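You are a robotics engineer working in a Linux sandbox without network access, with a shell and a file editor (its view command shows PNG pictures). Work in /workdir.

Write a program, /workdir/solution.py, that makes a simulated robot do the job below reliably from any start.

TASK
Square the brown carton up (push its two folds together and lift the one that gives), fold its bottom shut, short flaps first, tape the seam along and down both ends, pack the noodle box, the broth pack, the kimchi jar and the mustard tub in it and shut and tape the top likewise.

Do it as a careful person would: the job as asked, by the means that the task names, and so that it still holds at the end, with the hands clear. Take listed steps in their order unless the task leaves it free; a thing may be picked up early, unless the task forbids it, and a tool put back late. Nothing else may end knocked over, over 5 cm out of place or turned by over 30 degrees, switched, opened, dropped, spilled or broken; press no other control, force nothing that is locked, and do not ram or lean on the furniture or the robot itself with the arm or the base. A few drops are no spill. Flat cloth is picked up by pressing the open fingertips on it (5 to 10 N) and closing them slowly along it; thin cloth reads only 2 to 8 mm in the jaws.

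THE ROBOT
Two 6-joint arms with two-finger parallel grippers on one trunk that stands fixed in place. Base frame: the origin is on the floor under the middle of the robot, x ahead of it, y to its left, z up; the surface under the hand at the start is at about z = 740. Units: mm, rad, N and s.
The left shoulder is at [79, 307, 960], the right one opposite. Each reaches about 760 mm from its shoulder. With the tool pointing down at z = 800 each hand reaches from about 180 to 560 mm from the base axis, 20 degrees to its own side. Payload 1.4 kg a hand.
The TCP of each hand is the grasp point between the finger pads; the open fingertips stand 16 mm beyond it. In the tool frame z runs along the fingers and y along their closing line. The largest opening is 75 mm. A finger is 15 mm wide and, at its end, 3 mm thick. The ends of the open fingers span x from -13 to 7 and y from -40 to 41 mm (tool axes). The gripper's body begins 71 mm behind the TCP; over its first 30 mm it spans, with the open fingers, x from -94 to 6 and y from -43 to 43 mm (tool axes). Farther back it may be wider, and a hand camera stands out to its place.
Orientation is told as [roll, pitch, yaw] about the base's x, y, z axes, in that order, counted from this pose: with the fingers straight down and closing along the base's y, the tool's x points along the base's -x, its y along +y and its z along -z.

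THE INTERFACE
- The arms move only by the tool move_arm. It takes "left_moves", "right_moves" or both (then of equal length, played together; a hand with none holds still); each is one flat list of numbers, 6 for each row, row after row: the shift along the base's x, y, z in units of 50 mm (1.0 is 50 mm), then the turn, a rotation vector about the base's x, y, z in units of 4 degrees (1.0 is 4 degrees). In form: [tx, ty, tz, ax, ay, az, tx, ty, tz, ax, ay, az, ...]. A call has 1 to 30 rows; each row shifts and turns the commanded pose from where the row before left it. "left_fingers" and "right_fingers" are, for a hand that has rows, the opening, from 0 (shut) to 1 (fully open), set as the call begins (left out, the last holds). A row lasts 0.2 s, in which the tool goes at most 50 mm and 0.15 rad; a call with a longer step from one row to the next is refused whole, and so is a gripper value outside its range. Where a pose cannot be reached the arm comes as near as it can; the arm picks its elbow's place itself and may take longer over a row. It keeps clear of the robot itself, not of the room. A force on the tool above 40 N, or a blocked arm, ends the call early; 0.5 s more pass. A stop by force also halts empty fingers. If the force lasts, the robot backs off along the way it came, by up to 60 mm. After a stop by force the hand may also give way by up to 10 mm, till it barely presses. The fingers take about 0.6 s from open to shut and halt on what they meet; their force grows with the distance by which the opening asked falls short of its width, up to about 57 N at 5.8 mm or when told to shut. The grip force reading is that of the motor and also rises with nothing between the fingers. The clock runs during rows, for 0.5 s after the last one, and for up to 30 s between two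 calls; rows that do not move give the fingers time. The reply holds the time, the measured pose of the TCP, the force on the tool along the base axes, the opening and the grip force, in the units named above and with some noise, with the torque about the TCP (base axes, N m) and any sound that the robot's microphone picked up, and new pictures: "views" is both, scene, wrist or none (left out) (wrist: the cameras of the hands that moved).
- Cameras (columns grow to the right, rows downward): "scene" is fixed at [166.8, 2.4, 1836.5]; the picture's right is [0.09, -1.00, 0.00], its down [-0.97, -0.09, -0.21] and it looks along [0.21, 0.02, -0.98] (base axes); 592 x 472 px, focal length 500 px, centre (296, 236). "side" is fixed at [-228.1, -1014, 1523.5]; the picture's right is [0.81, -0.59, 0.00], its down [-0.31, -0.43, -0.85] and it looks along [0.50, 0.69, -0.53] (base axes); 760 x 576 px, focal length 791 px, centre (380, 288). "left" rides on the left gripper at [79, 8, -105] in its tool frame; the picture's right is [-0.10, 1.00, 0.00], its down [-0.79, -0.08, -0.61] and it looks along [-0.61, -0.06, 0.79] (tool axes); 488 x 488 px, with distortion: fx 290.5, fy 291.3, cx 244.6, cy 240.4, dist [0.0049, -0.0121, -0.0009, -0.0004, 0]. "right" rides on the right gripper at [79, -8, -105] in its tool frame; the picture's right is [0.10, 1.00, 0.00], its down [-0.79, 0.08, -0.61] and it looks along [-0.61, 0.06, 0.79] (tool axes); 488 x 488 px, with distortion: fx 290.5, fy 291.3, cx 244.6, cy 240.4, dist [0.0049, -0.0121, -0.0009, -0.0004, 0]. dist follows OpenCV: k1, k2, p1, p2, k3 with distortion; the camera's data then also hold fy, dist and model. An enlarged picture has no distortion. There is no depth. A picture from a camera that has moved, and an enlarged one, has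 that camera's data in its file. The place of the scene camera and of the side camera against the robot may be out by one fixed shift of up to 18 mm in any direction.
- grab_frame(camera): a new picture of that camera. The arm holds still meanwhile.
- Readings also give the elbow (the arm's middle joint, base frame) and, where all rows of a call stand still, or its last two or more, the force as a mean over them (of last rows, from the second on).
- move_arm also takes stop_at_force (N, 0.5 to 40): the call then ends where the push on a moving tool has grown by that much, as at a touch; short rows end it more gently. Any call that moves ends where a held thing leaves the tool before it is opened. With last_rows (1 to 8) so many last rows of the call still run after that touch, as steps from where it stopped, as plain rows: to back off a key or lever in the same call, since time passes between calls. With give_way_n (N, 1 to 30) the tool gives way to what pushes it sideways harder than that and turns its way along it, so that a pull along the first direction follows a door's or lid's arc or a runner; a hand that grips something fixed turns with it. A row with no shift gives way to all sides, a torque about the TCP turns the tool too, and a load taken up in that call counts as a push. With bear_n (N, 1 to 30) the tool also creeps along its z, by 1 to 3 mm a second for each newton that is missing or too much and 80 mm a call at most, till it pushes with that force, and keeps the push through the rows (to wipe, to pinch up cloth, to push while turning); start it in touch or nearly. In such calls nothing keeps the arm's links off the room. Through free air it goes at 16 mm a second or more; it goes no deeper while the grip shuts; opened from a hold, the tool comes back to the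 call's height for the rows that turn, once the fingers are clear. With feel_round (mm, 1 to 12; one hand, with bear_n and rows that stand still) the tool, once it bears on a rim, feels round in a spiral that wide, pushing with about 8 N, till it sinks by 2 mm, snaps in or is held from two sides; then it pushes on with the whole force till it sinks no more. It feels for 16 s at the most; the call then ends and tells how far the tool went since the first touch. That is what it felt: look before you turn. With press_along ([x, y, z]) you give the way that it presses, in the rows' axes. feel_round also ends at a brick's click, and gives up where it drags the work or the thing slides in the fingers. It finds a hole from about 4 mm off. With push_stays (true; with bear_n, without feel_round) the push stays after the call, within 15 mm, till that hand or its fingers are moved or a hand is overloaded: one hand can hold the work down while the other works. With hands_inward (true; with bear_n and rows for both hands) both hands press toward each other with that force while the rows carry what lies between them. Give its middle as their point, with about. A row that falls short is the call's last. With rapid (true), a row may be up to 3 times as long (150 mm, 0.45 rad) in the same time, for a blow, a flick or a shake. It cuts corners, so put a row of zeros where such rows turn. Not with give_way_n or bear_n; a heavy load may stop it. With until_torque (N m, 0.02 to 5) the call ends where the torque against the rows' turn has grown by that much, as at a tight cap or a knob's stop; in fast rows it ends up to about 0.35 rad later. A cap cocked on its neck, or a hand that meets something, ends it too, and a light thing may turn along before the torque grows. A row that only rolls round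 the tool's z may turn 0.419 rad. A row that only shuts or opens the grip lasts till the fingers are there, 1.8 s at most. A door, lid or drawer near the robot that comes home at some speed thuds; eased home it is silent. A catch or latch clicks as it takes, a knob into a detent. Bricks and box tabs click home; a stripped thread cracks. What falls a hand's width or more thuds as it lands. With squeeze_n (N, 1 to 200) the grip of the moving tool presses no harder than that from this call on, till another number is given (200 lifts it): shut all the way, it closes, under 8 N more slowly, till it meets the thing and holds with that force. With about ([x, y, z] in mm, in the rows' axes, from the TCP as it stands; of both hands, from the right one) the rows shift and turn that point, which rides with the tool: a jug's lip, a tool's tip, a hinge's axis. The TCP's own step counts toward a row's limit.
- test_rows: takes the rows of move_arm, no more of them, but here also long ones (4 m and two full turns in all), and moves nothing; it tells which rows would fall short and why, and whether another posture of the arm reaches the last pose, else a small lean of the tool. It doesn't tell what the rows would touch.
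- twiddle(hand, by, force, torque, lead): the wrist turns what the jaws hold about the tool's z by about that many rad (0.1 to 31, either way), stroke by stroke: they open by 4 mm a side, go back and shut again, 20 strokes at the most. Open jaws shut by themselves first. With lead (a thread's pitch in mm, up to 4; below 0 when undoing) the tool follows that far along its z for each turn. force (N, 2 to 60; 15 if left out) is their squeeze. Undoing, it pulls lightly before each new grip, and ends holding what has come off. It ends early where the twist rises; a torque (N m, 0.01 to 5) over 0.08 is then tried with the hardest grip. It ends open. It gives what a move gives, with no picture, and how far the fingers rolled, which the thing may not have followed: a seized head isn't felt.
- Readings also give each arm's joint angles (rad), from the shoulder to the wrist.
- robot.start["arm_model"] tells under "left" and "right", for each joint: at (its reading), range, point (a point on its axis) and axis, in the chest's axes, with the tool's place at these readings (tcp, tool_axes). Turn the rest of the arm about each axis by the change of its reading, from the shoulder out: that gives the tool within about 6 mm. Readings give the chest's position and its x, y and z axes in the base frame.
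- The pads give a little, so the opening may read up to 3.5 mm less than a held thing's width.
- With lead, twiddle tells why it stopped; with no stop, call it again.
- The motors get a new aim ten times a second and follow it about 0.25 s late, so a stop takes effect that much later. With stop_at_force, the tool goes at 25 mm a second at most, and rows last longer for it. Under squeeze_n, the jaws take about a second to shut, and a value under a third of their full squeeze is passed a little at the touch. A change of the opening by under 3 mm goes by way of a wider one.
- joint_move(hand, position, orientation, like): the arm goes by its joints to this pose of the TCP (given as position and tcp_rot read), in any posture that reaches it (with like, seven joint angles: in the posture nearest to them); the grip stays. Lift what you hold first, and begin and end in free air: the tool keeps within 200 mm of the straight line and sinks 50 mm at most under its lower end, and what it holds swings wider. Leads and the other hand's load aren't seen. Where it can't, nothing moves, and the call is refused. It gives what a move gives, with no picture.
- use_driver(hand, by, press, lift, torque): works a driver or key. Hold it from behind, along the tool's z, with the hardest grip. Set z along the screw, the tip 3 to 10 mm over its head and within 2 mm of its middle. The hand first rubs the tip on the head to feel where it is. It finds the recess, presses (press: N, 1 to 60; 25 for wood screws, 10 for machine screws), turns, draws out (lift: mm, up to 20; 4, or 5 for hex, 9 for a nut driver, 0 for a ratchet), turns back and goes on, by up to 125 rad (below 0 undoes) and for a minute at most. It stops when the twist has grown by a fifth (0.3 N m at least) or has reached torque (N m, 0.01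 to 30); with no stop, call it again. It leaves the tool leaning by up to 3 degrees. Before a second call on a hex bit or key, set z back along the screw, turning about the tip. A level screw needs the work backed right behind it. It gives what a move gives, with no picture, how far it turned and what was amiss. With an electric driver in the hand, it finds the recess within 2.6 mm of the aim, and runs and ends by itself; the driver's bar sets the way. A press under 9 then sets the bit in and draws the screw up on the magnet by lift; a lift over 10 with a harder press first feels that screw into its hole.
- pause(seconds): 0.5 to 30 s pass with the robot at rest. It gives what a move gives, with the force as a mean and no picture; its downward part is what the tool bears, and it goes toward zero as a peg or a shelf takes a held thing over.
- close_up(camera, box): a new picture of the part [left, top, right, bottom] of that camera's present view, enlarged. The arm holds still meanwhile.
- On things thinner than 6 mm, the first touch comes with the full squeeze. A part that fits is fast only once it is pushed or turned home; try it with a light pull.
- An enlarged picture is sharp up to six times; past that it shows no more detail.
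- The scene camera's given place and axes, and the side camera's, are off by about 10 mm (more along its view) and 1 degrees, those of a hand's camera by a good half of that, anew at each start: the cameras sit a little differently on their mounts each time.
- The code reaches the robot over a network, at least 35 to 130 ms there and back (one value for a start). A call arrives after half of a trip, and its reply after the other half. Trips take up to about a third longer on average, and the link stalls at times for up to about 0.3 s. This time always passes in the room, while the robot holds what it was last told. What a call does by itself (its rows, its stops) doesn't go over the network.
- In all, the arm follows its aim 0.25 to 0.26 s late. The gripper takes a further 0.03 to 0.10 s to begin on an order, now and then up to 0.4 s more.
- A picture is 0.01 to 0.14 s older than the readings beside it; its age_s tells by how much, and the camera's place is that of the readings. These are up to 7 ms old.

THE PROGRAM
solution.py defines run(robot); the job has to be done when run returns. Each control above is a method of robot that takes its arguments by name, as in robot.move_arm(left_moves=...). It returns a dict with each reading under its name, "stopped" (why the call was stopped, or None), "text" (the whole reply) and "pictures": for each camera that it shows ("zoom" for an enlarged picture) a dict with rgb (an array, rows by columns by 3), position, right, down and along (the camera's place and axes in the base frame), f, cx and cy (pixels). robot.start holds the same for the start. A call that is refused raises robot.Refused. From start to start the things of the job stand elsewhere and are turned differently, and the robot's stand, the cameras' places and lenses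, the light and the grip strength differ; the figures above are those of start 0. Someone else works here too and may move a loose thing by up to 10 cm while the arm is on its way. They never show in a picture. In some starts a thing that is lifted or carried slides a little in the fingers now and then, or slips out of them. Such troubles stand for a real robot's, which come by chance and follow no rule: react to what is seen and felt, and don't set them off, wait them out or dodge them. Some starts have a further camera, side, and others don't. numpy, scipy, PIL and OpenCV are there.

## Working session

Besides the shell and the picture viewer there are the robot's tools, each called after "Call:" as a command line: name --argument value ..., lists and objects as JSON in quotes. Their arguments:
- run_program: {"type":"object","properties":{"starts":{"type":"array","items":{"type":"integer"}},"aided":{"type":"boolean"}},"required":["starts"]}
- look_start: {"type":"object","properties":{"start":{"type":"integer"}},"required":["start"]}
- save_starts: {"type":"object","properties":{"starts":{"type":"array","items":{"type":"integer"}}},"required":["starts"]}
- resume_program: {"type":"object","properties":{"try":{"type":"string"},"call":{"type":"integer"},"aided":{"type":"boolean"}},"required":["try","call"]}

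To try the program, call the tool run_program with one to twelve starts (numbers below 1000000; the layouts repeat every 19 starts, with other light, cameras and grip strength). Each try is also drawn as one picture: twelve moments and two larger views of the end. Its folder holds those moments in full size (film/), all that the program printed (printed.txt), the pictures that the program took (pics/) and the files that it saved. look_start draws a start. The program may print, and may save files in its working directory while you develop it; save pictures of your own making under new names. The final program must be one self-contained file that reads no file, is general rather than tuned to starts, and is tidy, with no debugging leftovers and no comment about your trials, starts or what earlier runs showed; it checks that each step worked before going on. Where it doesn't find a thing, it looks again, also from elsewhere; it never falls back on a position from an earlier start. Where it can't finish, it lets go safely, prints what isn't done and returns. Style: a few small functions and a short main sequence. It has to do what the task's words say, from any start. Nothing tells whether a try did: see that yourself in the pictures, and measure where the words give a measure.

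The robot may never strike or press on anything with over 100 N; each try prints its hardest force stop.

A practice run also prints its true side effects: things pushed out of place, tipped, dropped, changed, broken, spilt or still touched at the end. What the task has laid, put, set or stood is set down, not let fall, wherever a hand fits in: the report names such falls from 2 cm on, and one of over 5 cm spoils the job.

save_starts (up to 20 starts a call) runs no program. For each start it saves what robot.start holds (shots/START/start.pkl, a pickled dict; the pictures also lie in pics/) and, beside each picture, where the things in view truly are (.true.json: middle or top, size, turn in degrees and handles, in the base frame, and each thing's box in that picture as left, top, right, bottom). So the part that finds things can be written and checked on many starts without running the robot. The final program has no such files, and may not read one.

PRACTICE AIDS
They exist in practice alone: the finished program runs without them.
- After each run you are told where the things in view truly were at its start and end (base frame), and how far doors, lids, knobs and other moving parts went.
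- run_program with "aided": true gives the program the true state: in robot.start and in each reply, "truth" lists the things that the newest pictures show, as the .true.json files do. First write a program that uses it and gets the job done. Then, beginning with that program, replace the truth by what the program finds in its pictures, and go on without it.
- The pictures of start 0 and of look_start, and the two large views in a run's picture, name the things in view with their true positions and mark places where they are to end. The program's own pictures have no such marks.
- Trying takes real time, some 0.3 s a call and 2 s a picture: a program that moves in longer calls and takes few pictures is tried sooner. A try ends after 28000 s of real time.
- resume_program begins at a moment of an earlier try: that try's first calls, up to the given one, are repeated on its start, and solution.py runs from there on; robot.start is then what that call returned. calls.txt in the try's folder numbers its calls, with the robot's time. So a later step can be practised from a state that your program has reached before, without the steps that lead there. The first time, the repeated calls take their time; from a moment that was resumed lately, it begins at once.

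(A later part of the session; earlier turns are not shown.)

Call:
run_program --starts '[21,25,28,29,31,32,33,34,35,38,39,43]' --aided true

```text
start 21: the program ran to its end; ended at 1180 s after 553 calls; force stops 0; side effects: none; picture: runs/071_start21/film.png
truly, at the start (base frame, mm): brown carton middle [384.0, -237.0, 742.0], turned -85.0 degrees; noodle box middle [444.0, 47.0, 757.0], turned 0.0 degrees; brown carton inside top [335.0, -241.0, 818.0], turned -85.0 degrees; broth pack middle [268.0, -35.0, 772.0], turned -41.0 degrees; kimchi jar middle [452.0, -50.0, 770.0], turned -175.0 degrees; mustard tub middle [586.0, 57.0, 760.0], turned -150.0 degrees; tie ring middle [308.0, 385.0, 746.0], turned -45.0 degrees; brown carton back bottom flap middle [303.0, -394.0, 751.0], turned to 0.0 degrees (shut 90.0, open 0.0); brown carton back wall middle [397.0, -386.0, 751.0], turned to 178.0 degrees (shut 90.0, open 0.0); brown carton right bottom flap middle [310.0, -429.0, 744.0], turned to -0.0 degrees (shut 90.0, open 0.0); brown carton front bottom flap middle [291.0, -244.0, 742.0], turned to 0.0 degrees (shut 90.0, open 0.0); brown carton left bottom flap middle [292.0, -209.0, 748.0], turned to 0.0 degrees (shut 90.0, open 0.0); brown carton right wall middle [400.0, -421.0, 744.0], turned to 2.0 degrees (shut 90.0, open 0.0); brown carton left wall middle [381.0, -202.0, 748.0], turned to 2.0 degrees (shut 90.0, open 0.0); splash pan middle [325.0, 210.0, 749.0], turned -78.0 degrees; brown carton back top flap middle [490.0, -378.0, 751.0], turned to 0.0 degrees (shut 90.0, open 0.0)
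truly, at the end (base frame, mm): brown carton middle [448.0, -106.0, 797.0], turned -37.0 degrees; noodle box middle [418.0, -152.0, 764.0], turned -36.0 degrees; brown carton inside top [402.0, -167.0, 748.0], turned -37.0 degrees; kimchi jar middle [374.0, -198.0, 775.0], turned -121.0 degrees; mustard tub middle [375.0, -203.0, 825.0], turned 102.0 degrees; red tape gun middle [570.0, -493.0, 769.0], turned 111.0 degrees; tie ring middle [308.0, 385.0, 746.0], turned -45.0 degrees; brown carton right top flap middle [463.0, -215.0, 848.0], turned to 91.2 degrees (shut 90.0, open 0.0); brown carton back top flap middle [384.0, -202.0, 853.0], turned to 90.3 degrees (shut 90.0, open 0.0); brown carton back wall middle [361.0, -233.0, 797.0], turned to 92.6 degrees (shut 90.0, open 0.0); brown carton right wall middle [494.0, -237.0, 797.0], turned to 87.4 degrees (shut 90.0, open 0.0); brown carton right bottom flap middle [463.0, -215.0, 745.0], turned to 89.7 degrees (shut 90.0, open 0.0); brown carton front top flap middle [425.0, -137.0, 853.0], turned to 90.4 degrees (shut 90.0, open 0.0); carton leaflet middle [700.0, -265.0, 873.0], turned -90.0 degrees; brown carton back bottom flap middle [384.0, -202.0, 742.0], turned to 90.0 degrees (shut 90.0, open 0.0)
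truly, parts that move: brown carton back bottom flap turns from 90 (shut) to 0 (open) degrees: 0 at the start, -30.7 to 90.4 on the way, 90 at the end; brown carton back wall turns from 90 (shut) to 0 (open) degrees: 178 at the start, 45 to 178 on the way, 92.6 at the end; brown carton right bottom flap turns from 90 (shut) to 0 (open) degrees: -0 at the start, -0 to 153.9 on the way, 89.7 at the end; brown carton front bottom flap turns from 90 (shut) to 0 (open) degrees: 0 at the start, 0 to 90.4 on the way, 90 at the end; brown carton left bottom flap turns from 90 (shut) to 0 (open) degrees: 0 at the start, 0 to 153.4 on the way, 89.7 at the end; brown carton right wall turns from 90 (shut) to 0 (open) degrees: 2 at the start, 2 to 135.1 on the way, 87.4 at the end; brown carton left wall turns from 90 (shut) to 0 (open) degrees: 2 at the start, 2 to 135.1 on the way, 87.4 at the end; brown carton back top flap turns from 90 (shut) to 0 (open) degrees: 0 at the start, -0.9 to 90.4 on the way, 90.3 at the end
Mishap: the right hand did not meet the carton
Mishap: the tape tore
Mishap: the tape tore

start 25: the program ran to its end; ended at 790 s after 373 calls; force stops 0; side effects: none; picture: runs/071_start25/film.png
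truly, at the start (base frame, mm): brown carton middle [396.0, -35.0, 742.0], turned -90.0 degrees; noodle box middle [411.0, 259.0, 757.0], turned -8.0 degrees; brown carton inside top [346.0, -35.0, 818.0], turned -90.0 degrees; broth pack middle [429.0, 158.0, 772.0], turned -113.0 degrees; kimchi jar middle [604.0, 205.0, 770.0], turned -64.0 degrees; mustard tub middle [568.0, 332.0, 760.0], turned -113.0 degrees; brown carton front bottom flap middle [302.0, -35.0, 742.0], turned to 0.0 degrees (shut 90.0, open 0.0); brown carton left bottom flap middle [306.0, 0.0, 748.0], turned to 0.0 degrees (shut 90.0, open 0.0); brown carton back bottom flap middle [301.0, -185.0, 751.0], turned to 0.0 degrees (shut 90.0, open 0.0); brown carton left wall middle [396.0, 0.0, 748.0], turned to 2.0 degrees (shut 90.0, open 0.0); tie ring middle [358.0, 585.0, 746.0], turned -45.0 degrees; brown carton right bottom flap middle [305.0, -220.0, 744.0], turned to -0.0 degrees (shut 90.0, open 0.0); brown carton back wall middle [395.0, -185.0, 751.0], turned to 178.0 degrees (shut 90.0, open 0.0); splash pan middle [375.0, 410.0, 749.0], turned -78.0 degrees; brown carton right wall middle [395.0, -221.0, 744.0], turned to 2.0 degrees (shut 90.0, open 0.0); brown carton left top flap middle [486.0, -1.0, 748.0], turned to 0.0 degrees (shut 90.0, open 0.0)
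truly, at the end (base frame, mm): brown carton middle [485.0, -119.0, 797.0], turned -86.0 degrees; noodle box middle [430.0, -115.0, 764.0], turned 93.0 degrees; brown carton inside top [409.0, -125.0, 748.0], turned -86.0 degrees; broth pack middle [309.0, 155.0, 768.0], turned 135.0 degrees; kimchi jar middle [604.0, 205.0, 770.0], turned -64.0 degrees; mustard tub middle [568.0, 332.0, 760.0], turned -113.0 degrees; kimchi pot middle [165.0, -745.0, 763.0], turned -90.0 degrees; tie ring middle [358.0, 585.0, 746.0], turned -45.0 degrees; pickled radish pot middle [255.0, -745.0, 763.0], turned -90.0 degrees; splash pan middle [375.0, 410.0, 749.0], turned -78.0 degrees; bean sprout pot middle [345.0, -745.0, 763.0], turned -90.0 degrees; brown carton right top flap middle [417.0, -237.0, 887.0], turned to -0.0 degrees (shut 90.0, open 0.0); black bean pot middle [165.0, -835.0, 763.0], turned -90.0 degrees; seaweed pot middle [255.0, -835.0, 763.0], turned -90.0 degrees; brown carton right wall middle [417.0, -237.0, 797.0], turned to 89.5 degrees (shut 90.0, open 0.0); spinach pot middle [345.0, -835.0, 763.0], turned -90.0 degrees
truly, parts that move: brown carton front bottom flap turns from 90 (shut) to 0 (open) degrees: 0 at the start, -1.4 to 90.8 on the way, 90.4 at the end; brown carton left bottom flap turns from 90 (shut) to 0 (open) degrees: 0 at the start, 0 to 150.9 on the way, 90.1 at the end; brown carton back bottom flap turns from 90 (shut) to 0 (open) degrees: 0 at the start, -28.4 to 90.8 on the way, 90.3 at the end; brown carton left wall turns from 90 (shut) to 0 (open) degrees: 2 at the start, 2 to 135 on the way, 89.5 at the end; brown carton right bottom flap turns from 90 (shut) to 0 (open) degrees: -0 at the start, -0 to 158.8 on the way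, 90.1 at the end; brown carton back wall turns from 90 (shut) to 0 (open) degrees: 178 at the start, 45 to 178 on the way, 90.5 at the end; brown carton right wall turns from 90 (shut) to 0 (open) degrees: 2 at the start, 2 to 135 on the way, 89.5 at the end; brown carton left top flap turns from 90 (shut) to 0 (open) degrees: 0 at the start, -1.5 to 0 on the way, -1.5 at the end
Mishap: the fingers missed the broth pack
Mishap: the fingers missed the broth pack
Mishap: the fingers missed the broth pack
Mishap: the fingers missed the broth pack
Mishap: the fingers missed the broth pack

start 28: the program ran to its end; ended at 1512 s after 743 calls; force stops 0; side effects: none; picture: runs/071_start28/film.png
truly, at the start (base frame, mm): brown carton middle [452.0, -174.0, 742.0], turned -90.0 degrees; noodle box middle [439.0, 121.0, 757.0], turned 1.0 degrees; brown carton inside top [402.0, -175.0, 818.0], turned -90.0 degrees; broth pack middle [373.0, 21.0, 772.0], turned -75.0 degrees; kimchi jar middle [485.0, -4.0, 770.0], turned -62.0 degrees; mustard tub middle [613.0, 77.0, 760.0], turned 56.0 degrees; splash pan middle [375.0, 260.0, 749.0], turned -78.0 degrees; brown carton left bottom flap middle [362.0, -140.0, 748.0], turned to 0.0 degrees (shut 90.0, open 0.0); brown carton front bottom flap middle [358.0, -175.0, 742.0], turned to 0.0 degrees (shut 90.0, open 0.0); brown carton back bottom flap middle [359.0, -325.0, 751.0], turned to 0.0 degrees (shut 90.0, open 0.0); brown carton left wall middle [452.0, -139.0, 748.0], turned to 2.0 degrees (shut 90.0, open 0.0); brown carton right bottom flap middle [363.0, -360.0, 744.0], turned to -0.0 degrees (shut 90.0, open 0.0); brown carton back wall middle [453.0, -324.0, 751.0], turned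 to 178.0 degrees (shut 90.0, open 0.0); brown carton right wall middle [453.0, -360.0, 744.0], turned to 2.0 degrees (shut 90.0, open 0.0); brown carton left top flap middle [542.0, -139.0, 748.0], turned to 0.0 degrees (shut 90.0, open 0.0); brown carton front top flap middle [546.0, -174.0, 742.0], turned to 0.0 degrees (shut 90.0, open 0.0)
truly, at the end (base frame, mm): brown carton middle [443.0, -122.0, 797.0], turned -36.0 degrees; noodle box middle [408.0, -158.0, 764.0], turned 144.0 degrees; brown carton inside top [397.0, -184.0, 748.0], turned -36.0 degrees; broth pack middle [405.0, -161.0, 813.0], turned 56.0 degrees; kimchi jar middle [372.0, -213.0, 773.0], turned -168.0 degrees; mustard tub middle [372.0, -215.0, 823.0], turned -47.0 degrees; tie ring middle [358.0, 435.0, 746.0], turned -45.0 degrees; red tape gun middle [445.0, -500.0, 769.0], turned 44.0 degrees; brown carton back wall middle [357.0, -249.0, 797.0], turned to 92.6 degrees (shut 90.0, open 0.0); brown carton back top flap middle [380.0, -218.0, 853.0], turned to 90.4 degrees (shut 90.0, open 0.0); splash pan middle [375.0, 260.0, 749.0], turned -78.0 degrees; kimchi pot middle [165.0, -895.0, 763.0], turned -90.0 degrees
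truly, parts that move: brown carton left bottom flap turns from 90 (shut) to 0 (open) degrees: 0 at the start, 0 to 160.2 on the way, 89.8 at the end; brown carton front bottom flap turns from 90 (shut) to 0 (open) degrees: 0 at the start, -1.4 to 90.5 on the way, 90.1 at the end; brown carton back bottom flap turns from 90 (shut) to 0 (open) degrees: 0 at the start, -31.1 to 90.4 on the way, 90.1 at the end; brown carton left wall turns from 90 (shut) to 0 (open) degrees: 2 at the start, 2 to 135 on the way, 87.4 at the end; brown carton right bottom flap turns from 90 (shut) to 0 (open) degrees: -0 at the start, -0 to 157.3 on the way, 89.8 at the end; brown carton back wall turns from 90 (shut) to 0 (open) degrees: 178 at the start, 45 to 178 on the way, 92.6 at the end; brown carton right wall turns from 90 (shut) to 0 (open) degrees: 2 at the start, 2 to 135 on the way, 87.4 at the end; brown carton left top flap turns from 90 (shut) to 0 (open) degrees: 0 at the start, -1.5 to 152.4 on the way, 91.8 at the end
Mishap: the broth pack is not where it was
Mishap: stopped in row 3 (left hand): the held thing left the tool; the commanded pose is now the measured one
Mishap: the tape tore
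Mishap: the tape tore
Mishap: the tape tore
Mishap: the right hand did not meet the carton

start 29: the program ran to its end; ended at 1081 s after 505 calls; force stops 0; side effects: none; picture: runs/071_start29/film.png
truly, at the start (base frame, mm): brown carton middle [450.0, -175.0, 742.0], turned -90.0 degrees; noodle box middle [396.0, 88.0, 757.0], turned 0.0 degrees; brown carton inside top [400.0, -175.0, 818.0], turned -90.0 degrees; broth pack middle [619.0, 63.0, 772.0], turned -35.0 degrees; kimchi jar middle [408.0, -4.0, 770.0], turned -122.0 degrees; mustard tub middle [546.0, 166.0, 760.0], turned 133.0 degrees; tie ring middle [358.0, 435.0, 746.0], turned -45.0 degrees; brown carton back bottom flap middle [356.0, -325.0, 751.0], turned to 0.0 degrees (shut 90.0, open 0.0); brown carton front bottom flap middle [356.0, -175.0, 742.0], turned to 0.0 degrees (shut 90.0, open 0.0); brown carton left bottom flap middle [360.0, -140.0, 748.0], turned to 0.0 degrees (shut 90.0, open 0.0); brown carton right bottom flap middle [360.0, -360.0, 744.0], turned to -0.0 degrees (shut 90.0, open 0.0); splash pan middle [375.0, 260.0, 749.0], turned -78.0 degrees; brown carton back wall middle [450.0, -325.0, 751.0], turned to 178.0 degrees (shut 90.0, open 0.0); brown carton left wall middle [450.0, -140.0, 748.0], turned to 2.0 degrees (shut 90.0, open 0.0); brown carton right wall middle [450.0, -360.0, 744.0], turned to 2.0 degrees (shut 90.0, open 0.0); cup washer foot middle [535.0, 385.0, 759.0], turned -90.0 degrees
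truly, at the end (base frame, mm): brown carton middle [440.0, -107.0, 797.0], turned -34.0 degrees; noodle box middle [403.0, -149.0, 764.0], turned -32.0 degrees; brown carton inside top [398.0, -171.0, 748.0], turned -34.0 degrees; broth pack middle [424.0, -164.0, 813.0], turned 58.0 degrees; kimchi jar middle [369.0, -206.0, 773.0], turned 136.0 degrees; mustard tub middle [379.0, -206.0, 823.0], turned 31.0 degrees; tie ring middle [358.0, 435.0, 746.0], turned -45.0 degrees; red tape gun middle [446.0, -520.0, 769.0], turned 6.0 degrees; brown carton back wall middle [361.0, -239.0, 797.0], turned to 92.5 degrees (shut 90.0, open 0.0); brown carton back top flap middle [382.0, -207.0, 853.0], turned to 90.1 degrees (shut 90.0, open 0.0); splash pan middle [375.0, 260.0, 749.0], turned -78.0 degrees; brown carton right top flap middle [461.0, -215.0, 847.0], turned to 92.8 degrees (shut 90.0, open 0.0)
truly, parts that move: brown carton back bottom flap turns from 90 (shut) to 0 (open) degrees: 0 at the start, -29.8 to 90.5 on the way, 90 at the end; brown carton front bottom flap turns from 90 (shut) to 0 (open) degrees: 0 at the start, -0.9 to 90.4 on the way, 90 at the end; brown carton left bottom flap turns from 90 (shut) to 0 (open) degrees: 0 at the start, 0 to 152.2 on the way, 89.7 at the end; brown carton right bottom flap turns from 90 (shut) to 0 (open) degrees: -0 at the start, -0 to 155.1 on the way, 89.7 at the end; brown carton back wall turns from 90 (shut) to 0 (open) degrees: 178 at the start, 45 to 178 on the way, 92.5 at the end; brown carton left wall turns from 90 (shut) to 0 (open) degrees: 2 at the start, 2 to 135 on the way, 87.5 at the end; brown carton right wall turns from 90 (shut) to 0 (open) degrees: 2 at the start, 2 to 135 on the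 way, 87.5 at the end; brown carton back top flap turns from 90 (shut) to 0 (open) degrees: 0 at the start, -0.9 to 90.4 on the way, 90.1 at the end

start 31: the program ran to its end; ended at 863 s after 421 calls; force stops 0; side effects: carton is still touched; picture: runs/071_start31/film.png
truly, at the start (base frame, mm): noodle box middle [423.0, 11.0, 757.0], turned -6.0 degrees; brown carton inside top [474.0, -176.0, 818.0], turned -90.0 degrees; broth pack middle [664.0, 64.0, 772.0], turned -131.0 degrees; kimchi jar middle [407.0, 102.0, 770.0], turned -3.0 degrees; mustard tub middle [571.0, 70.0, 760.0], turned -36.0 degrees; tie ring middle [408.0, 435.0, 746.0], turned -45.0 degrees; brown carton front bottom flap middle [429.0, -177.0, 742.0], turned to 0.0 degrees (shut 90.0, open 0.0); brown carton left bottom flap middle [433.0, -141.0, 748.0], turned to 0.0 degrees (shut 90.0, open 0.0); brown carton back bottom flap middle [430.0, -327.0, 751.0], turned to 0.0 degrees (shut 90.0, open 0.0); brown carton right bottom flap middle [434.0, -362.0, 744.0], turned to -0.0 degrees (shut 90.0, open 0.0); brown carton left wall middle [523.0, -141.0, 748.0], turned to 2.0 degrees (shut 90.0, open 0.0); splash pan middle [425.0, 260.0, 749.0], turned -78.0 degrees; brown carton back wall middle [524.0, -326.0, 751.0], turned to 178.0 degrees (shut 90.0, open 0.0); brown carton right wall middle [524.0, -361.0, 744.0], turned to 2.0 degrees (shut 90.0, open 0.0); brown carton left top flap middle [613.0, -140.0, 748.0], turned to 0.0 degrees (shut 90.0, open 0.0); brown carton front top flap middle [617.0, -175.0, 742.0], turned to 0.0 degrees (shut 90.0, open 0.0)
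truly, at the end (base frame, mm): brown carton middle [179.0, -158.0, 822.0], turned -90.0 degrees; noodle box middle [566.0, 160.0, 757.0], turned 84.0 degrees; brown carton inside top [225.0, -158.0, 901.0], turned -90.0 degrees; broth pack middle [664.0, 64.0, 772.0], turned -131.0 degrees; kimchi jar middle [355.0, 150.0, 770.0], turned -3.0 degrees; mustard tub middle [486.0, 136.0, 760.0], turned -36.0 degrees; brown carton right wall middle [248.0, -273.0, 857.0], turned to 87.4 degrees (shut 90.0, open 0.0); brown carton right bottom flap middle [228.0, -236.0, 900.0], turned to 96.0 degrees (shut 90.0, open 0.0); tie ring middle [408.0, 435.0, 746.0], turned -45.0 degrees; brown carton right top flap middle [288.0, -273.0, 776.0], turned to 0.6 degrees (shut 90.0, open 0.0); brown carton back bottom flap middle [274.0, -165.0, 975.0], turned to -0.5 degrees (shut 90.0, open 0.0); brown carton front bottom flap middle [170.0, -158.0, 906.0], turned to 52.2 degrees (shut 90.0, open 0.0); brown carton back wall middle [316.0, -165.0, 891.0], turned to 92.6 degrees (shut 90.0, open 0.0); red tape gun middle [509.0, -515.0, 769.0], turned -4.0 degrees; splash pan middle [425.0, 260.0, 749.0], turned -78.0 degrees
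truly, parts that move: brown carton front bottom flap turns from 90 (shut) to 0 (open) degrees: 0 at the start, -1.5 to 90.7 on the way, 52.2 at the end; brown carton left bottom flap turns from 90 (shut) to 0 (open) degrees: 0 at the start, 0 to 161.1 on the way, 96.7 at the end; brown carton back bottom flap turns from 90 (shut) to 0 (open) degrees: 0 at the start, -25.4 to 5.1 on the way, -0.5 at the end; brown carton right bottom flap turns from 90 (shut) to 0 (open) degrees: -0 at the start, -0 to 160 on the way, 96 at the end; brown carton left wall turns from 90 (shut) to 0 (open) degrees: 2 at the start, 2 to 135.1 on the way, 87.4 at the end; brown carton back wall turns from 90 (shut) to 0 (open) degrees: 178 at the start, 45 to 178 on the way, 92.6 at the end; brown carton right wall turns from 90 (shut) to 0 (open) degrees: 2 at the start, 2 to 135.1 on the way, 87.4 at the end; brown carton left top flap turns from 90 (shut) to 0 (open) degrees: 0 at the start, -0.3 to 0 on the way, -0 at the end
Mishap: a long flap would not give
Mishap: a pose was out of reach
Mishap: a pose was out of reach
Mishap: a pose was out of reach
Mishap: a pose was out of reach
Mishap: the carton would not turn
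Mishap: a pose was out of reach
Mishap: a pose was out of reach
Mishap: a pose was out of reach
Mishap: a pose was out of reach
Mishap: the carton would not turn
Mishap: a pose was out of reach
Mishap: a pose was out of reach
Mishap: a pose was out of reach
Mishap: a pose was out of reach
Mishap: the carton would not turn
Mishap: a pose was out of reach
Mishap: a pose was out of reach
Mishap: a pose was out of reach
Mishap: a pose was out of reach
Mishap: the carton would not turn
Mishap: a pose was out of reach
Mishap: a pose was out of reach
Mishap: a pose was out of reach
Mishap: a pose was out of reach
Mishap: the carton would not turn

start 32: the program ran to its end; ended at 1462 s after 737 calls; force stops 0; side effects: none; picture: runs/071_start32/film.png
truly, at the start (base frame, mm): brown carton middle [449.0, -106.0, 742.0], turned -99.0 degrees; noodle box middle [390.0, 156.0, 757.0], turned 3.0 degrees; brown carton inside top [400.0, -99.0, 818.0], turned -99.0 degrees; broth pack middle [420.0, 87.0, 772.0], turned 168.0 degrees; kimchi jar middle [580.0, 58.0, 770.0], turned 4.0 degrees; mustard tub middle [569.0, 207.0, 760.0], turned 83.0 degrees; brown carton front bottom flap middle [356.0, -92.0, 742.0], turned to 0.0 degrees (shut 90.0, open 0.0); brown carton left bottom flap middle [365.0, -58.0, 748.0], turned to 0.0 degrees (shut 90.0, open 0.0); brown carton back bottom flap middle [333.0, -240.0, 751.0], turned to 0.0 degrees (shut 90.0, open 0.0); brown carton left wall middle [454.0, -72.0, 748.0], turned to 2.0 degrees (shut 90.0, open 0.0); brown carton right bottom flap middle [331.0, -275.0, 744.0], turned to -0.0 degrees (shut 90.0, open 0.0); brown carton back wall middle [425.0, -255.0, 751.0], turned to 178.0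 degrees (shut 90.0, open 0.0); splash pan middle [375.0, 310.0, 749.0], turned -78.0 degrees; brown carton right wall middle [420.0, -289.0, 744.0], turned to 2.0 degrees (shut 90.0, open 0.0); brown carton left top flap middle [543.0, -86.0, 748.0], turned to 0.0 degrees (shut 90.0, open 0.0); brown carton front top flap middle [541.0, -121.0, 742.0], turned to 0.0 degrees (shut 90.0, open 0.0)
truly, at the end (base frame, mm): brown carton middle [449.0, -111.0, 797.0], turned -38.0 degrees; noodle box middle [413.0, -146.0, 764.0], turned 142.0 degrees; brown carton inside top [402.0, -171.0, 748.0], turned -38.0 degrees; broth pack middle [422.0, -139.0, 813.0], turned -127.0 degrees; kimchi jar middle [369.0, -201.0, 770.0], turned -40.0 degrees; mustard tub middle [444.0, -246.0, 770.0], turned 49.0 degrees; red tape gun middle [463.0, -474.0, 769.0], turned 50.0 degrees; tie ring middle [358.0, 485.0, 746.0], turned -45.0 degrees; brown carton right top flap middle [460.0, -217.0, 848.0], turned to 91.2 degrees (shut 90.0, open 0.0); brown carton right wall middle [490.0, -240.0, 797.0], turned to 89.7 degrees (shut 90.0, open 0.0); brown carton back top flap middle [379.0, -202.0, 853.0], turned to 90.2 degrees (shut 90.0, open 0.0); brown carton back wall middle [355.0, -232.0, 797.0], turned to 90.3 degrees (shut 90.0, open 0.0); brown carton right bottom flap middle [460.0, -217.0, 745.0], turned to 89.7 degrees (shut 90.0, open 0.0); bean sprout pot middle [345.0, -845.0, 763.0], turned -90.0 degrees; brown carton back bottom flap middle [379.0, -202.0, 742.0], turned to 90.0 degrees (shut 90.0, open 0.0); brown carton front top flap middle [426.0, -141.0, 853.0], turned to 90.4 degrees (shut 90.0, open 0.0)
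truly, parts that move: brown carton front bottom flap turns from 90 (shut) to 0 (open) degrees: 0 at the start, -1.5 to 90.6 on the way, 90 at the end; brown carton left bottom flap turns from 90 (shut) to 0 (open) degrees: 0 at the start, 0 to 155.9 on the way, 89.7 at the end; brown carton back bottom flap turns from 90 (shut) to 0 (open) degrees: 0 at the start, -31 to 90.7 on the way, 90 at the end; brown carton left wall turns from 90 (shut) to 0 (open) degrees: 2 at the start, 2 to 135 on the way, 89.7 at the end; brown carton right bottom flap turns from 90 (shut) to 0 (open) degrees: -0 at the start, -0 to 158 on the way, 89.7 at the end; brown carton back wall turns from 90 (shut) to 0 (open) degrees: 178 at the start, 45 to 178 on the way, 90.3 at the end; brown carton right wall turns from 90 (shut) to 0 (open) degrees: 2 at the start, 2 to 135.1 on the way, 89.7 at the end; brown carton left top flap turns from 90 (shut) to 0 (open) degrees: 0 at the start, -1.5 to 152.3 on the way, 91.8 at the end
Mishap: stopped in row 8 (left hand): the held thing left the tool; the commanded pose is now the measured one
Mishap: the tape tore
Mishap: the tape tore
Mishap: the tape tore
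Mishap: the tape tore
Mishap: the tape tore

start 33: the program ran to its end; ended at 939 s after 418 calls; force stops 1, the hardest at 40 N; side effects: none; picture: runs/071_start33/film.png
truly, at the start (base frame, mm): brown carton middle [421.0, -81.0, 742.0], turned -80.0 degrees; noodle box middle [388.0, 186.0, 757.0], turned -2.0 degrees; brown carton inside top [373.0, -90.0, 818.0], turned -80.0 degrees; broth pack middle [364.0, 107.0, 772.0], turned -45.0 degrees; kimchi jar middle [534.0, 184.0, 770.0], turned -59.0 degrees; mustard tub middle [548.0, 276.0, 760.0], turned -20.0 degrees; brown carton left bottom flap middle [327.0, -62.0, 748.0], turned to 0.0 degrees (shut 90.0, open 0.0); brown carton front bottom flap middle [329.0, -97.0, 742.0], turned to 0.0 degrees (shut 90.0, open 0.0); tie ring middle [358.0, 535.0, 746.0], turned -45.0 degrees; brown carton left wall middle [416.0, -47.0, 748.0], turned to 2.0 degrees (shut 90.0, open 0.0); splash pan middle [375.0, 360.0, 749.0], turned -78.0 degrees; brown carton back bottom flap middle [354.0, -245.0, 751.0], turned to 0.0 degrees (shut 90.0, open 0.0); brown carton right bottom flap middle [364.0, -279.0, 744.0], turned to -0.0 degrees (shut 90.0, open 0.0); brown carton back wall middle [447.0, -229.0, 751.0], turned to 178.0 degrees (shut 90.0, open 0.0); brown carton left top flap middle [504.0, -32.0, 748.0], turned to 0.0 degrees (shut 90.0, open 0.0); brown carton front top flap middle [514.0, -66.0, 742.0], turned to 0.0 degrees (shut 90.0, open 0.0)
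truly, at the end (base frame, mm): brown carton middle [480.0, -167.0, 797.0], turned -88.0 degrees; noodle box middle [426.0, -168.0, 764.0], turned -89.0 degrees; brown carton inside top [403.0, -170.0, 748.0], turned -88.0 degrees; broth pack middle [425.0, -173.0, 813.0], turned -177.0 degrees; kimchi jar middle [358.0, -172.0, 774.0], turned 141.0 degrees; mustard tub middle [548.0, 276.0, 760.0], turned -20.0 degrees; cup washer leaflet middle [745.0, 465.0, 873.0], turned -90.0 degrees; cup washer foot middle [535.0, 485.0, 759.0], turned -90.0 degrees; splash pan middle [375.0, 360.0, 749.0], turned -78.0 degrees; brown carton right top flap middle [407.0, -285.0, 887.0], turned to -0.1 degrees (shut 90.0, open 0.0); kimchi pot middle [165.0, -795.0, 763.0], turned -90.0 degrees; pickled radish pot middle [255.0, -795.0, 763.0], turned -90.0 degrees; brown carton left top flap middle [399.0, -61.0, 887.0], turned to -1.1 degrees (shut 90.0, open 0.0); brown carton back top flap middle [326.0, -179.0, 891.0], turned to -1.0 degrees (shut 90.0, open 0.0); brown carton right wall middle [407.0, -285.0, 797.0], turned to 87.5 degrees (shut 90.0, open 0.0); bean sprout pot middle [345.0, -795.0, 763.0], turned -90.0 degrees
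truly, parts that move: brown carton left bottom flap turns from 90 (shut) to 0 (open) degrees: 0 at the start, -0.6 to 162 on the way, 90 at the end; brown carton front bottom flap turns from 90 (shut) to 0 (open) degrees: 0 at the start, -1.2 to 91.2 on the way, 90.3 at the end; brown carton left wall turns from 90 (shut) to 0 (open) degrees: 2 at the start, 2 to 135 on the way, 87.5 at the end; brown carton back bottom flap turns from 90 (shut) to 0 (open) degrees: 0 at the start, -35.3 to 90.5 on the way, 90.1 at the end; brown carton right bottom flap turns from 90 (shut) to 0 (open) degrees: -0 at the start, -0 to 159.1 on the way, 90 at the end; brown carton back wall turns from 90 (shut) to 0 (open) degrees: 178 at the start, 45 to 178 on the way, 92.5 at the end; brown carton left top flap turns from 90 (shut) to 0 (open) degrees: 0 at the start, -1.9 to 0 on the way, -1.1 at the end; brown carton front top flap turns from 90 (shut) to 0 (open) degrees: 0 at the start, -31.1 to 17.3 on the way, -9 at the end
Mishap: the right hand cannot grip the noodle box
Mishap: the fingers missed the broth pack
Mishap: the kimchi jar is not where it was
Mishap: the mustard tub is not where it was

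start 34: the program ran to its end; ended at 977 s after 474 calls; force stops 0; side effects: none; picture: runs/071_start34/film.png
truly, at the start (base frame, mm): brown carton middle [350.0, -75.0, 742.0], turned -90.0 degrees; noodle box middle [262.0, 141.0, 757.0], turned 130.0 degrees; brown carton inside top [300.0, -75.0, 818.0], turned -90.0 degrees; broth pack middle [524.0, 200.0, 772.0], turned -65.0 degrees; kimchi jar middle [439.0, 129.0, 770.0], turned 57.0 degrees; mustard tub middle [421.0, 262.0, 760.0], turned -29.0 degrees; brown carton left wall middle [350.0, -40.0, 748.0], turned to 2.0 degrees (shut 90.0, open 0.0); brown carton left bottom flap middle [260.0, -40.0, 748.0], turned to 0.0 degrees (shut 90.0, open 0.0); brown carton front bottom flap middle [256.0, -75.0, 742.0], turned to 0.0 degrees (shut 90.0, open 0.0); brown carton back wall middle [350.0, -225.0, 751.0], turned to 178.0 degrees (shut 90.0, open 0.0); brown carton left top flap middle [440.0, -40.0, 748.0], turned to 0.0 degrees (shut 90.0, open 0.0); brown carton front top flap middle [444.0, -75.0, 742.0], turned to 0.0 degrees (shut 90.0, open 0.0); brown carton back bottom flap middle [256.0, -225.0, 751.0], turned to 0.0 degrees (shut 90.0, open 0.0); brown carton right wall middle [350.0, -260.0, 744.0], turned to 2.0 degrees (shut 90.0, open 0.0); brown carton back top flap middle [444.0, -225.0, 751.0], turned to 0.0 degrees (shut 90.0, open 0.0); brown carton right bottom flap middle [260.0, -260.0, 744.0], turned to -0.0 degrees (shut 90.0, open 0.0)
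truly, at the end (base frame, mm): brown carton middle [481.0, -165.0, 797.0], turned -94.0 degrees; noodle box middle [426.0, -162.0, 764.0], turned -96.0 degrees; brown carton inside top [405.0, -160.0, 748.0], turned -94.0 degrees; broth pack middle [420.0, -163.0, 813.0], turned 173.0 degrees; kimchi jar middle [381.0, 129.0, 770.0], turned 55.0 degrees; mustard tub middle [421.0, 262.0, 760.0], turned -29.0 degrees; tie ring middle [258.0, 535.0, 746.0], turned -45.0 degrees; red tape gun middle [379.0, -458.0, 769.0], turned 42.0 degrees; splash pan middle [275.0, 360.0, 749.0], turned -78.0 degrees; brown carton right top flap middle [397.0, -274.0, 887.0], turned to -0.0 degrees (shut 90.0, open 0.0); pickled radish pot middle [155.0, -795.0, 763.0], turned -90.0 degrees; bean sprout pot middle [245.0, -795.0, 763.0], turned -90.0 degrees; cup washer foot middle [435.0, 485.0, 759.0], turned -90.0 degrees; kimchi pot middle [65.0, -795.0, 763.0], turned -90.0 degrees; brown carton right wall middle [397.0, -274.0, 797.0], turned to 87.4 degrees (shut 90.0, open 0.0); brown carton back top flap middle [328.0, -161.0, 891.0], turned to 1.1 degrees (shut 90.0, open 0.0)
truly, parts that move: brown carton left wall turns from 90 (shut) to 0 (open) degrees: 2 at the start, 2 to 135.1 on the way, 87.4 at the end; brown carton left bottom flap turns from 90 (shut) to 0 (open) degrees: 0 at the start, 0 to 152.2 on the way, 89.8 at the end; brown carton front bottom flap turns from 90 (shut) to 0 (open) degrees: 0 at the start, -1.5 to 90.4 on the way, 90.1 at the end; brown carton back wall turns from 90 (shut) to 0 (open) degrees: 178 at the start, 45 to 178 on the way, 92.6 at the end; brown carton left top flap turns from 90 (shut) to 0 (open) degrees: 0 at the start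, -1.5 to 0 on the way, -1.4 at the end; brown carton front top flap turns from 90 (shut) to 0 (open) degrees: 0 at the start, -31.5 to 6 on the way, -6.2 at the end; brown carton back bottom flap turns from 90 (shut) to 0 (open) degrees: 0 at the start, -33.6 to 90.5 on the way, 90.1 at the end; brown carton right wall turns from 90 (shut) to 0 (open) degrees: 2 at the start, 2 to 135.1 on the way, 87.4 at the end
Mishap: the broth pack is not where it was
Mishap: the right hand cannot grip the kimchi jar
Mishap: the right hand cannot grip the kimchi jar
Mishap: the right hand cannot grip the kimchi jar
Mishap: the right hand cannot grip the kimchi jar
Mishap: the right hand cannot grip the kimchi jar

start 35: the program ran to its end; ended at 1241 s after 581 calls; force stops 0; side effects: none; picture: runs/071_start35/film.png
truly, at the start (base frame, mm): brown carton middle [305.0, -181.0, 742.0], turned -86.0 degrees; noodle box middle [423.0, 191.0, 757.0], turned 87.0 degrees; brown carton inside top [256.0, -184.0, 818.0], turned -86.0 degrees; broth pack middle [367.0, 9.0, 772.0], turned 45.0 degrees; kimchi jar middle [210.0, 10.0, 770.0], turned 156.0 degrees; mustard tub middle [519.0, 44.0, 760.0], turned -37.0 degrees; brown carton back wall middle [317.0, -330.0, 751.0], turned to 178.0 degrees (shut 90.0, open 0.0); tie ring middle [258.0, 435.0, 746.0], turned -45.0 degrees; brown carton back top flap middle [410.0, -323.0, 751.0], turned to 0.0 degrees (shut 90.0, open 0.0); brown carton back bottom flap middle [223.0, -337.0, 751.0], turned to 0.0 degrees (shut 90.0, open 0.0); cup washer foot middle [435.0, 385.0, 759.0], turned -90.0 degrees; brown carton left wall middle [302.0, -146.0, 748.0], turned to 2.0 degrees (shut 90.0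, open 0.0); brown carton front top flap middle [399.0, -173.0, 742.0], turned to 0.0 degrees (shut 90.0, open 0.0); splash pan middle [275.0, 260.0, 749.0], turned -78.0 degrees; brown carton front bottom flap middle [212.0, -188.0, 742.0], turned to 0.0 degrees (shut 90.0, open 0.0); brown carton left top flap middle [392.0, -139.0, 748.0], turned to 0.0 degrees (shut 90.0, open 0.0)
truly, at the end (base frame, mm): brown carton middle [448.0, -97.0, 797.0], turned -36.0 degrees; noodle box middle [412.0, -143.0, 764.0], turned 142.0 degrees; brown carton inside top [403.0, -160.0, 748.0], turned -36.0 degrees; broth pack middle [422.0, -141.0, 813.0], turned 53.0 degrees; kimchi jar middle [371.0, -196.0, 773.0], turned -152.0 degrees; mustard tub middle [372.0, -195.0, 823.0], turned 16.0 degrees; red tape gun middle [531.0, -474.0, 769.0], turned 119.0 degrees; tie ring middle [258.0, 435.0, 746.0], turned -45.0 degrees; brown carton back wall middle [364.0, -226.0, 797.0], turned to 92.5 degrees (shut 90.0, open 0.0); brown carton back top flap middle [386.0, -195.0, 853.0], turned to 90.2 degrees (shut 90.0, open 0.0); brown carton right top flap middle [465.0, -206.0, 845.0], turned to 96.2 degrees (shut 90.0, open 0.0); splash pan middle [275.0, 260.0, 749.0], turned -78.0 degrees; cup washer foot middle [435.0, 385.0, 759.0], turned -90.0 degrees; brown carton back bottom flap middle [386.0, -195.0, 742.0], turned to 90.0 degrees (shut 90.0, open 0.0); brown carton front top flap middle [426.0, -128.0, 853.0], turned to 90.4 degrees (shut 90.0, open 0.0); brown carton left top flap middle [347.0, -118.0, 848.0], turned to 91.8 degrees (shut 90.0, open 0.0)
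truly, parts that move: brown carton back wall turns from 90 (shut) to 0 (open) degrees: 178 at the start, 45 to 178 on the way, 92.5 at the end; brown carton back top flap turns from 90 (shut) to 0 (open) degrees: 0 at the start, -0.8 to 90.5 on the way, 90.2 at the end; brown carton back bottom flap turns from 90 (shut) to 0 (open) degrees: 0 at the start, -33.1 to 90.5 on the way, 90 at the end; brown carton left wall turns from 90 (shut) to 0 (open) degrees: 2 at the start, 2 to 135 on the way, 87.5 at the end; brown carton front top flap turns from 90 (shut) to 0 (open) degrees: 0 at the start, -33.3 to 90.4 on the way, 90.4 at the end; brown carton front bottom flap turns from 90 (shut) to 0 (open) degrees: 0 at the start, -0.8 to 90.5 on the way, 90 at the end; brown carton left top flap turns from 90 (shut) to 0 (open) degrees: 0 at the start, -1.5 to 152.4 on the way, 91.8 at the end; brown carton left bottom flap turns from 90 (shut) to 0 (open) degrees: 0 at the start, 0 to 157.7 on the way, 89.7 at the end
Mishap: stopped in row 12 (left hand): the held thing left the tool; the commanded pose is now the measured one
Mishap: stopped in row 7 (right hand): the held thing left the tool; the commanded pose is now the measured one
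Mishap: the fingers missed the broth pack
Mishap: the tape tore
Mishap: the tape tore

start 38: the program ran to its end; ended at 1133 s after 500 calls; force stops 5, the hardest at 63 N; side effects: none; picture: runs/071_start38/film.png
truly, at the start (base frame, mm): noodle box middle [392.0, 62.0, 757.0], turned -1.0 degrees; brown carton inside top [400.0, -180.0, 818.0], turned -107.0 degrees; broth pack middle [307.0, -72.0, 772.0], turned 24.0 degrees; kimchi jar middle [460.0, -22.0, 770.0], turned -100.0 degrees; mustard tub middle [569.0, -18.0, 760.0], turned 170.0 degrees; brown carton back bottom flap middle [314.0, -310.0, 751.0], turned to 0.0 degrees (shut 90.0, open 0.0); brown carton front bottom flap middle [358.0, -167.0, 742.0], turned to 0.0 degrees (shut 90.0, open 0.0); brown carton left bottom flap middle [372.0, -135.0, 748.0], turned to 0.0 degrees (shut 90.0, open 0.0); brown carton right bottom flap middle [307.0, -345.0, 744.0], turned to -0.0 degrees (shut 90.0, open 0.0); brown carton back wall middle [403.0, -338.0, 751.0], turned to 178.0 degrees (shut 90.0, open 0.0); brown carton left wall middle [458.0, -162.0, 748.0], turned to 2.0 degrees (shut 90.0, open 0.0); brown carton right wall middle [393.0, -372.0, 744.0], turned to 2.0 degrees (shut 90.0, open 0.0); splash pan middle [375.0, 210.0, 749.0], turned -78.0 degrees; brown carton back top flap middle [493.0, -366.0, 751.0], turned to 0.0 degrees (shut 90.0, open 0.0); brown carton front top flap middle [537.0, -223.0, 742.0], turned to 0.0 degrees (shut 90.0, open 0.0); brown carton left top flap middle [544.0, -188.0, 748.0], turned to 0.0 degrees (shut 90.0, open 0.0)
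truly, at the end (base frame, mm): brown carton middle [495.0, -176.0, 797.0], turned -95.0 degrees; noodle box middle [445.0, -165.0, 764.0], turned -101.0 degrees; brown carton inside top [418.0, -170.0, 748.0], turned -95.0 degrees; broth pack middle [454.0, -202.0, 813.0], turned -22.0 degrees; kimchi jar middle [375.0, -168.0, 770.0], turned 89.0 degrees; mustard tub middle [362.0, -244.0, 770.0], turned 7.0 degrees; tie ring middle [358.0, 385.0, 746.0], turned -45.0 degrees; brown carton right top flap middle [410.0, -254.0, 871.0], turned to 54.2 degrees (shut 90.0, open 0.0); red tape gun middle [454.0, -570.0, 769.0], turned 33.0 degrees; brown carton right wall middle [409.0, -285.0, 797.0], turned to 87.5 degrees (shut 90.0, open 0.0); brown carton back top flap middle [340.0, -170.0, 891.0], turned to -1.2 degrees (shut 90.0, open 0.0); brown carton back wall middle [341.0, -170.0, 797.0], turned to 92.5 degrees (shut 90.0, open 0.0)
truly, parts that move: brown carton back bottom flap turns from 90 (shut) to 0 (open) degrees: 0 at the start, -31.6 to 90.5 on the way, 90 at the end; brown carton front bottom flap turns from 90 (shut) to 0 (open) degrees: 0 at the start, -1.5 to 90.5 on the way, 90 at the end; brown carton left bottom flap turns from 90 (shut) to 0 (open) degrees: 0 at the start, 0 to 159.9 on the way, 89.7 at the end; brown carton right bottom flap turns from 90 (shut) to 0 (open) degrees: -0 at the start, -0 to 157 on the way, 89.7 at the end; brown carton back wall turns from 90 (shut) to 0 (open) degrees: 178 at the start, 45 to 178 on the way, 92.5 at the end; brown carton left wall turns from 90 (shut) to 0 (open) degrees: 2 at the start, 2 to 135.1 on the way, 87.5 at the end; brown carton right wall turns from 90 (shut) to 0 (open)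 degrees: 2 at the start, 2 to 135.1 on the way, 87.5 at the end; brown carton back top flap turns from 90 (shut) to 0 (open) degrees: 0 at the start, -7 to 2 on the way, -1.2 at the end
Mishap: the kimchi jar would not go down to its place
Mishap: stopped in row 19 (right hand): the force on the tool passed its limit at 63 N (the readings are from after the stop); the commanded pose is now the measured one
Mishap: stopped in row 20 (right hand): the force on the tool passed its limit at 63 N (the readings are from after the stop); the commanded pose is now the measured one
Mishap: stopped in row 20 (right hand): the force on the tool passed its limit at 54 N (the readings are from after the stop); the commanded pose is now the measured one
Mishap: stopped in row 20 (right hand): the force on the tool passed its limit at 60 N (the readings are from after the stop); the commanded pose is now the measured one
Mishap: stopped in row 20 (right hand): the force on the tool passed its limit at 61 N (the readings are from after the stop); the commanded pose is now the measured one

start 39: the program ran to its end; ended at 1945 s after 952 calls; force stops 1, the hardest at 40 N; side effects: none; picture: runs/071_start39/film.png
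truly, at the start (base frame, mm): brown carton middle [354.0, -78.0, 742.0], turned -73.0 degrees; noodle box middle [334.0, 205.0, 757.0], turned 17.0 degrees; brown carton inside top [307.0, -93.0, 818.0], turned -73.0 degrees; broth pack middle [284.0, 83.0, 772.0], turned -2.0 degrees; kimchi jar middle [368.0, 98.0, 770.0], turned 83.0 degrees; mustard tub middle [506.0, 127.0, 760.0], turned 123.0 degrees; brown carton left bottom flap middle [258.0, -72.0, 748.0], turned to 0.0 degrees (shut 90.0, open 0.0); brown carton front bottom flap middle [265.0, -107.0, 742.0], turned to 0.0 degrees (shut 90.0, open 0.0); brown carton left wall middle [344.0, -45.0, 748.0], turned to 2.0 degrees (shut 90.0, open 0.0); brown carton back bottom flap middle [310.0, -250.0, 751.0], turned to 0.0 degrees (shut 90.0, open 0.0); brown carton back wall middle [399.0, -221.0, 751.0], turned to 178.0 degrees (shut 90.0, open 0.0); brown carton left top flap middle [430.0, -18.0, 748.0], turned to 0.0 degrees (shut 90.0, open 0.0); splash pan middle [325.0, 360.0, 749.0], turned -78.0 degrees; brown carton front top flap middle [444.0, -50.0, 742.0], turned to 0.0 degrees (shut 90.0, open 0.0); brown carton right bottom flap middle [324.0, -282.0, 744.0], turned to -0.0 degrees (shut 90.0, open 0.0); brown carton right wall middle [410.0, -255.0, 744.0], turned to 2.0 degrees (shut 90.0, open 0.0)
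truly, at the end (base frame, mm): brown carton middle [451.0, -98.0, 797.0], turned -41.0 degrees; noodle box middle [411.0, -137.0, 764.0], turned -39.0 degrees; brown carton inside top [401.0, -156.0, 748.0], turned -41.0 degrees; broth pack middle [421.0, -145.0, 813.0], turned -127.0 degrees; kimchi jar middle [376.0, -198.0, 773.0], turned -11.0 degrees; mustard tub middle [380.0, -186.0, 823.0], turned -154.0 degrees; tie ring middle [308.0, 535.0, 746.0], turned -45.0 degrees; splash pan middle [325.0, 360.0, 749.0], turned -78.0 degrees; pickled radish pot middle [205.0, -795.0, 763.0], turned -90.0 degrees; kimchi pot middle [115.0, -795.0, 763.0], turned -90.0 degrees; red tape gun middle [438.0, -434.0, 769.0], turned -3.0 degrees; bean sprout pot middle [295.0, -795.0, 763.0], turned -90.0 degrees; brown carton back wall middle [355.0, -219.0, 797.0], turned to 92.6 degrees (shut 90.0, open 0.0); cup washer foot middle [485.0, 485.0, 759.0], turned -90.0 degrees; brown carton back top flap middle [380.0, -190.0, 853.0], turned to 90.2 degrees (shut 90.0, open 0.0); brown carton right top flap middle [458.0, -208.0, 845.0], turned to 96.0 degrees (shut 90.0, open 0.0)
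truly, parts that move: brown carton left bottom flap turns from 90 (shut) to 0 (open) degrees: 0 at the start, 0 to 162 on the way, 89.7 at the end; brown carton front bottom flap turns from 90 (shut) to 0 (open) degrees: 0 at the start, 0 to 90.8 on the way, 90 at the end; brown carton left wall turns from 90 (shut) to 0 (open) degrees: 2 at the start, 2 to 135 on the way, 87.4 at the end; brown carton back bottom flap turns from 90 (shut) to 0 (open) degrees: 0 at the start, -33.2 to 90.5 on the way, 90 at the end; brown carton back wall turns from 90 (shut) to 0 (open) degrees: 178 at the start, 45 to 178 on the way, 92.6 at the end; brown carton left top flap turns from 90 (shut) to 0 (open) degrees: 0 at the start, -0.9 to 152.5 on the way, 91.9 at the end; brown carton front top flap turns from 90 (shut) to 0 (open) degrees: 0 at the start, -30.3 to 90.4 on the way, 90.4 at the end; brown carton right bottom flap turns from 90 (shut) to 0 (open) degrees: -0 at the start, -0 to 160 on the way, 89.7 at the end
Mishap: the mustard tub is not where it was
Mishap: the tape tore
Mishap: the tape gun ran off the carton
Mishap: stopped in row 3 (right hand): the force on the tool passed its limit at 40 N (the readings are from after the stop); the commanded pose is now the measured one
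Mishap: stopped in row 11 (right hand): the held thing left the tool; the commanded pose is now the measured one
Mishap: the kimchi jar is not where it was
Mishap: the fingers missed the kimchi jar
Mishap: the fingers missed the kimchi jar
Mishap: stopped in row 26 (right hand): the held thing left the tool; the commanded pose is now the measured one
Mishap: stopped in row 8 (right hand): the held thing left the tool; the commanded pose is now the measured one
Mishap: stopped in row 7 (right hand): the held thing left the tool; the commanded pose is now the measured one
Mishap: the tape did not stick to the flaps

start 43: the program ran to its end; ended at 1285 s after 582 calls; force stops 0; side effects: kit mustard was dropped, not set down; mustard tub was let fall 5 cm into its place; picture: runs/071_start43/film.png
truly, at the start (base frame, mm): brown carton middle [441.0, -66.0, 742.0], turned -87.0 degrees; noodle box middle [378.0, 216.0, 757.0], turned -6.0 degrees; brown carton inside top [391.0, -69.0, 818.0], turned -87.0 degrees; broth pack middle [317.0, 135.0, 772.0], turned -85.0 degrees; kimchi jar middle [607.0, 116.0, 770.0], turned 74.0 degrees; mustard tub middle [513.0, 119.0, 760.0], turned 41.0 degrees; brown carton back bottom flap middle [354.0, -220.0, 751.0], turned to 0.0 degrees (shut 90.0, open 0.0); brown carton front bottom flap middle [347.0, -70.0, 742.0], turned to 0.0 degrees (shut 90.0, open 0.0); brown carton left bottom flap middle [349.0, -35.0, 748.0], turned to 0.0 degrees (shut 90.0, open 0.0); brown carton right bottom flap middle [359.0, -255.0, 744.0], turned to -0.0 degrees (shut 90.0, open 0.0); brown carton back wall middle [448.0, -216.0, 751.0], turned to 178.0 degrees (shut 90.0, open 0.0); brown carton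 left wall middle [439.0, -31.0, 748.0], turned to 2.0 degrees (shut 90.0, open 0.0); brown carton right wall middle [449.0, -251.0, 744.0], turned to 2.0 degrees (shut 90.0, open 0.0); brown carton back top flap middle [541.0, -212.0, 751.0], turned to 0.0 degrees (shut 90.0, open 0.0); brown carton front top flap middle [535.0, -62.0, 742.0], turned to 0.0 degrees (shut 90.0, open 0.0); brown carton left top flap middle [529.0, -27.0, 748.0], turned to 0.0 degrees (shut 90.0, open 0.0)
truly, at the end (base frame, mm): brown carton middle [472.0, -162.0, 797.0], turned -89.0 degrees; noodle box middle [416.0, -159.0, 764.0], turned -89.0 degrees; brown carton inside top [395.0, -163.0, 748.0], turned -89.0 degrees; broth pack middle [415.0, -168.0, 813.0], turned -179.0 degrees; kimchi jar middle [356.0, -166.0, 773.0], turned -82.0 degrees; mustard tub middle [439.0, 87.0, 760.0], turned 37.0 degrees; tie ring middle [358.0, 535.0, 746.0], turned -45.0 degrees; brown carton right top flap middle [398.0, -279.0, 887.0], turned to 0.0 degrees (shut 90.0, open 0.0); kimchi pot middle [165.0, -795.0, 763.0], turned -90.0 degrees; pickled radish pot middle [255.0, -795.0, 763.0], turned -90.0 degrees; red tape gun middle [441.0, -460.0, 769.0], turned 53.0 degrees; splash pan middle [375.0, 360.0, 749.0], turned -78.0 degrees; brown carton right wall middle [398.0, -279.0, 797.0], turned to 87.4 degrees (shut 90.0, open 0.0); brown carton back top flap middle [319.0, -172.0, 891.0], turned to 1.1 degrees (shut 90.0, open 0.0); bean sprout pot middle [345.0, -795.0, 763.0], turned -90.0 degrees; brown carton back wall middle [319.0, -172.0, 797.0], turned to 92.6 degrees (shut 90.0, open 0.0)
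truly, parts that move: brown carton back bottom flap turns from 90 (shut) to 0 (open) degrees: 0 at the start, -34.7 to 90.4 on the way, 90 at the end; brown carton front bottom flap turns from 90 (shut) to 0 (open) degrees: 0 at the start, 0 to 90.4 on the way, 90 at the end; brown carton left bottom flap turns from 90 (shut) to 0 (open) degrees: 0 at the start, 0 to 152.6 on the way, 89.7 at the end; brown carton right bottom flap turns from 90 (shut) to 0 (open) degrees: -0 at the start, -0 to 152.3 on the way, 89.7 at the end; brown carton back wall turns from 90 (shut) to 0 (open) degrees: 178 at the start, 45 to 178 on the way, 92.6 at the end; brown carton left wall turns from 90 (shut) to 0 (open) degrees: 2 at the start, 2 to 135.1 on the way, 87.4 at the end; brown carton right wall turns from 90 (shut) to 0 (open) degrees: 2 at the start, 2 to 135.1 on the way, 87.4 at the end; brown carton back top flap turns from 90 (shut) to 0 (open) degrees: 0 at the start, -1 to 7.8 on the way, 1.1 at the end
Mishap: the right hand did not meet the carton
Mishap: the right hand did not meet the carton
Mishap: the broth pack is not where it was
Mishap: the broth pack is not where it was
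Mishap: the right hand cannot grip the broth pack
Mishap: the kimchi jar would not go down to its place
Mishap: the mustard tub is not where it was
Mishap: the mustard tub is not where it was
Mishap: the mustard tub is not where it was
Mishap: the mustard tub is not where it was
Mishap: stopped in row 9 (left hand): the held thing left the tool; the commanded pose is now the measured one
```

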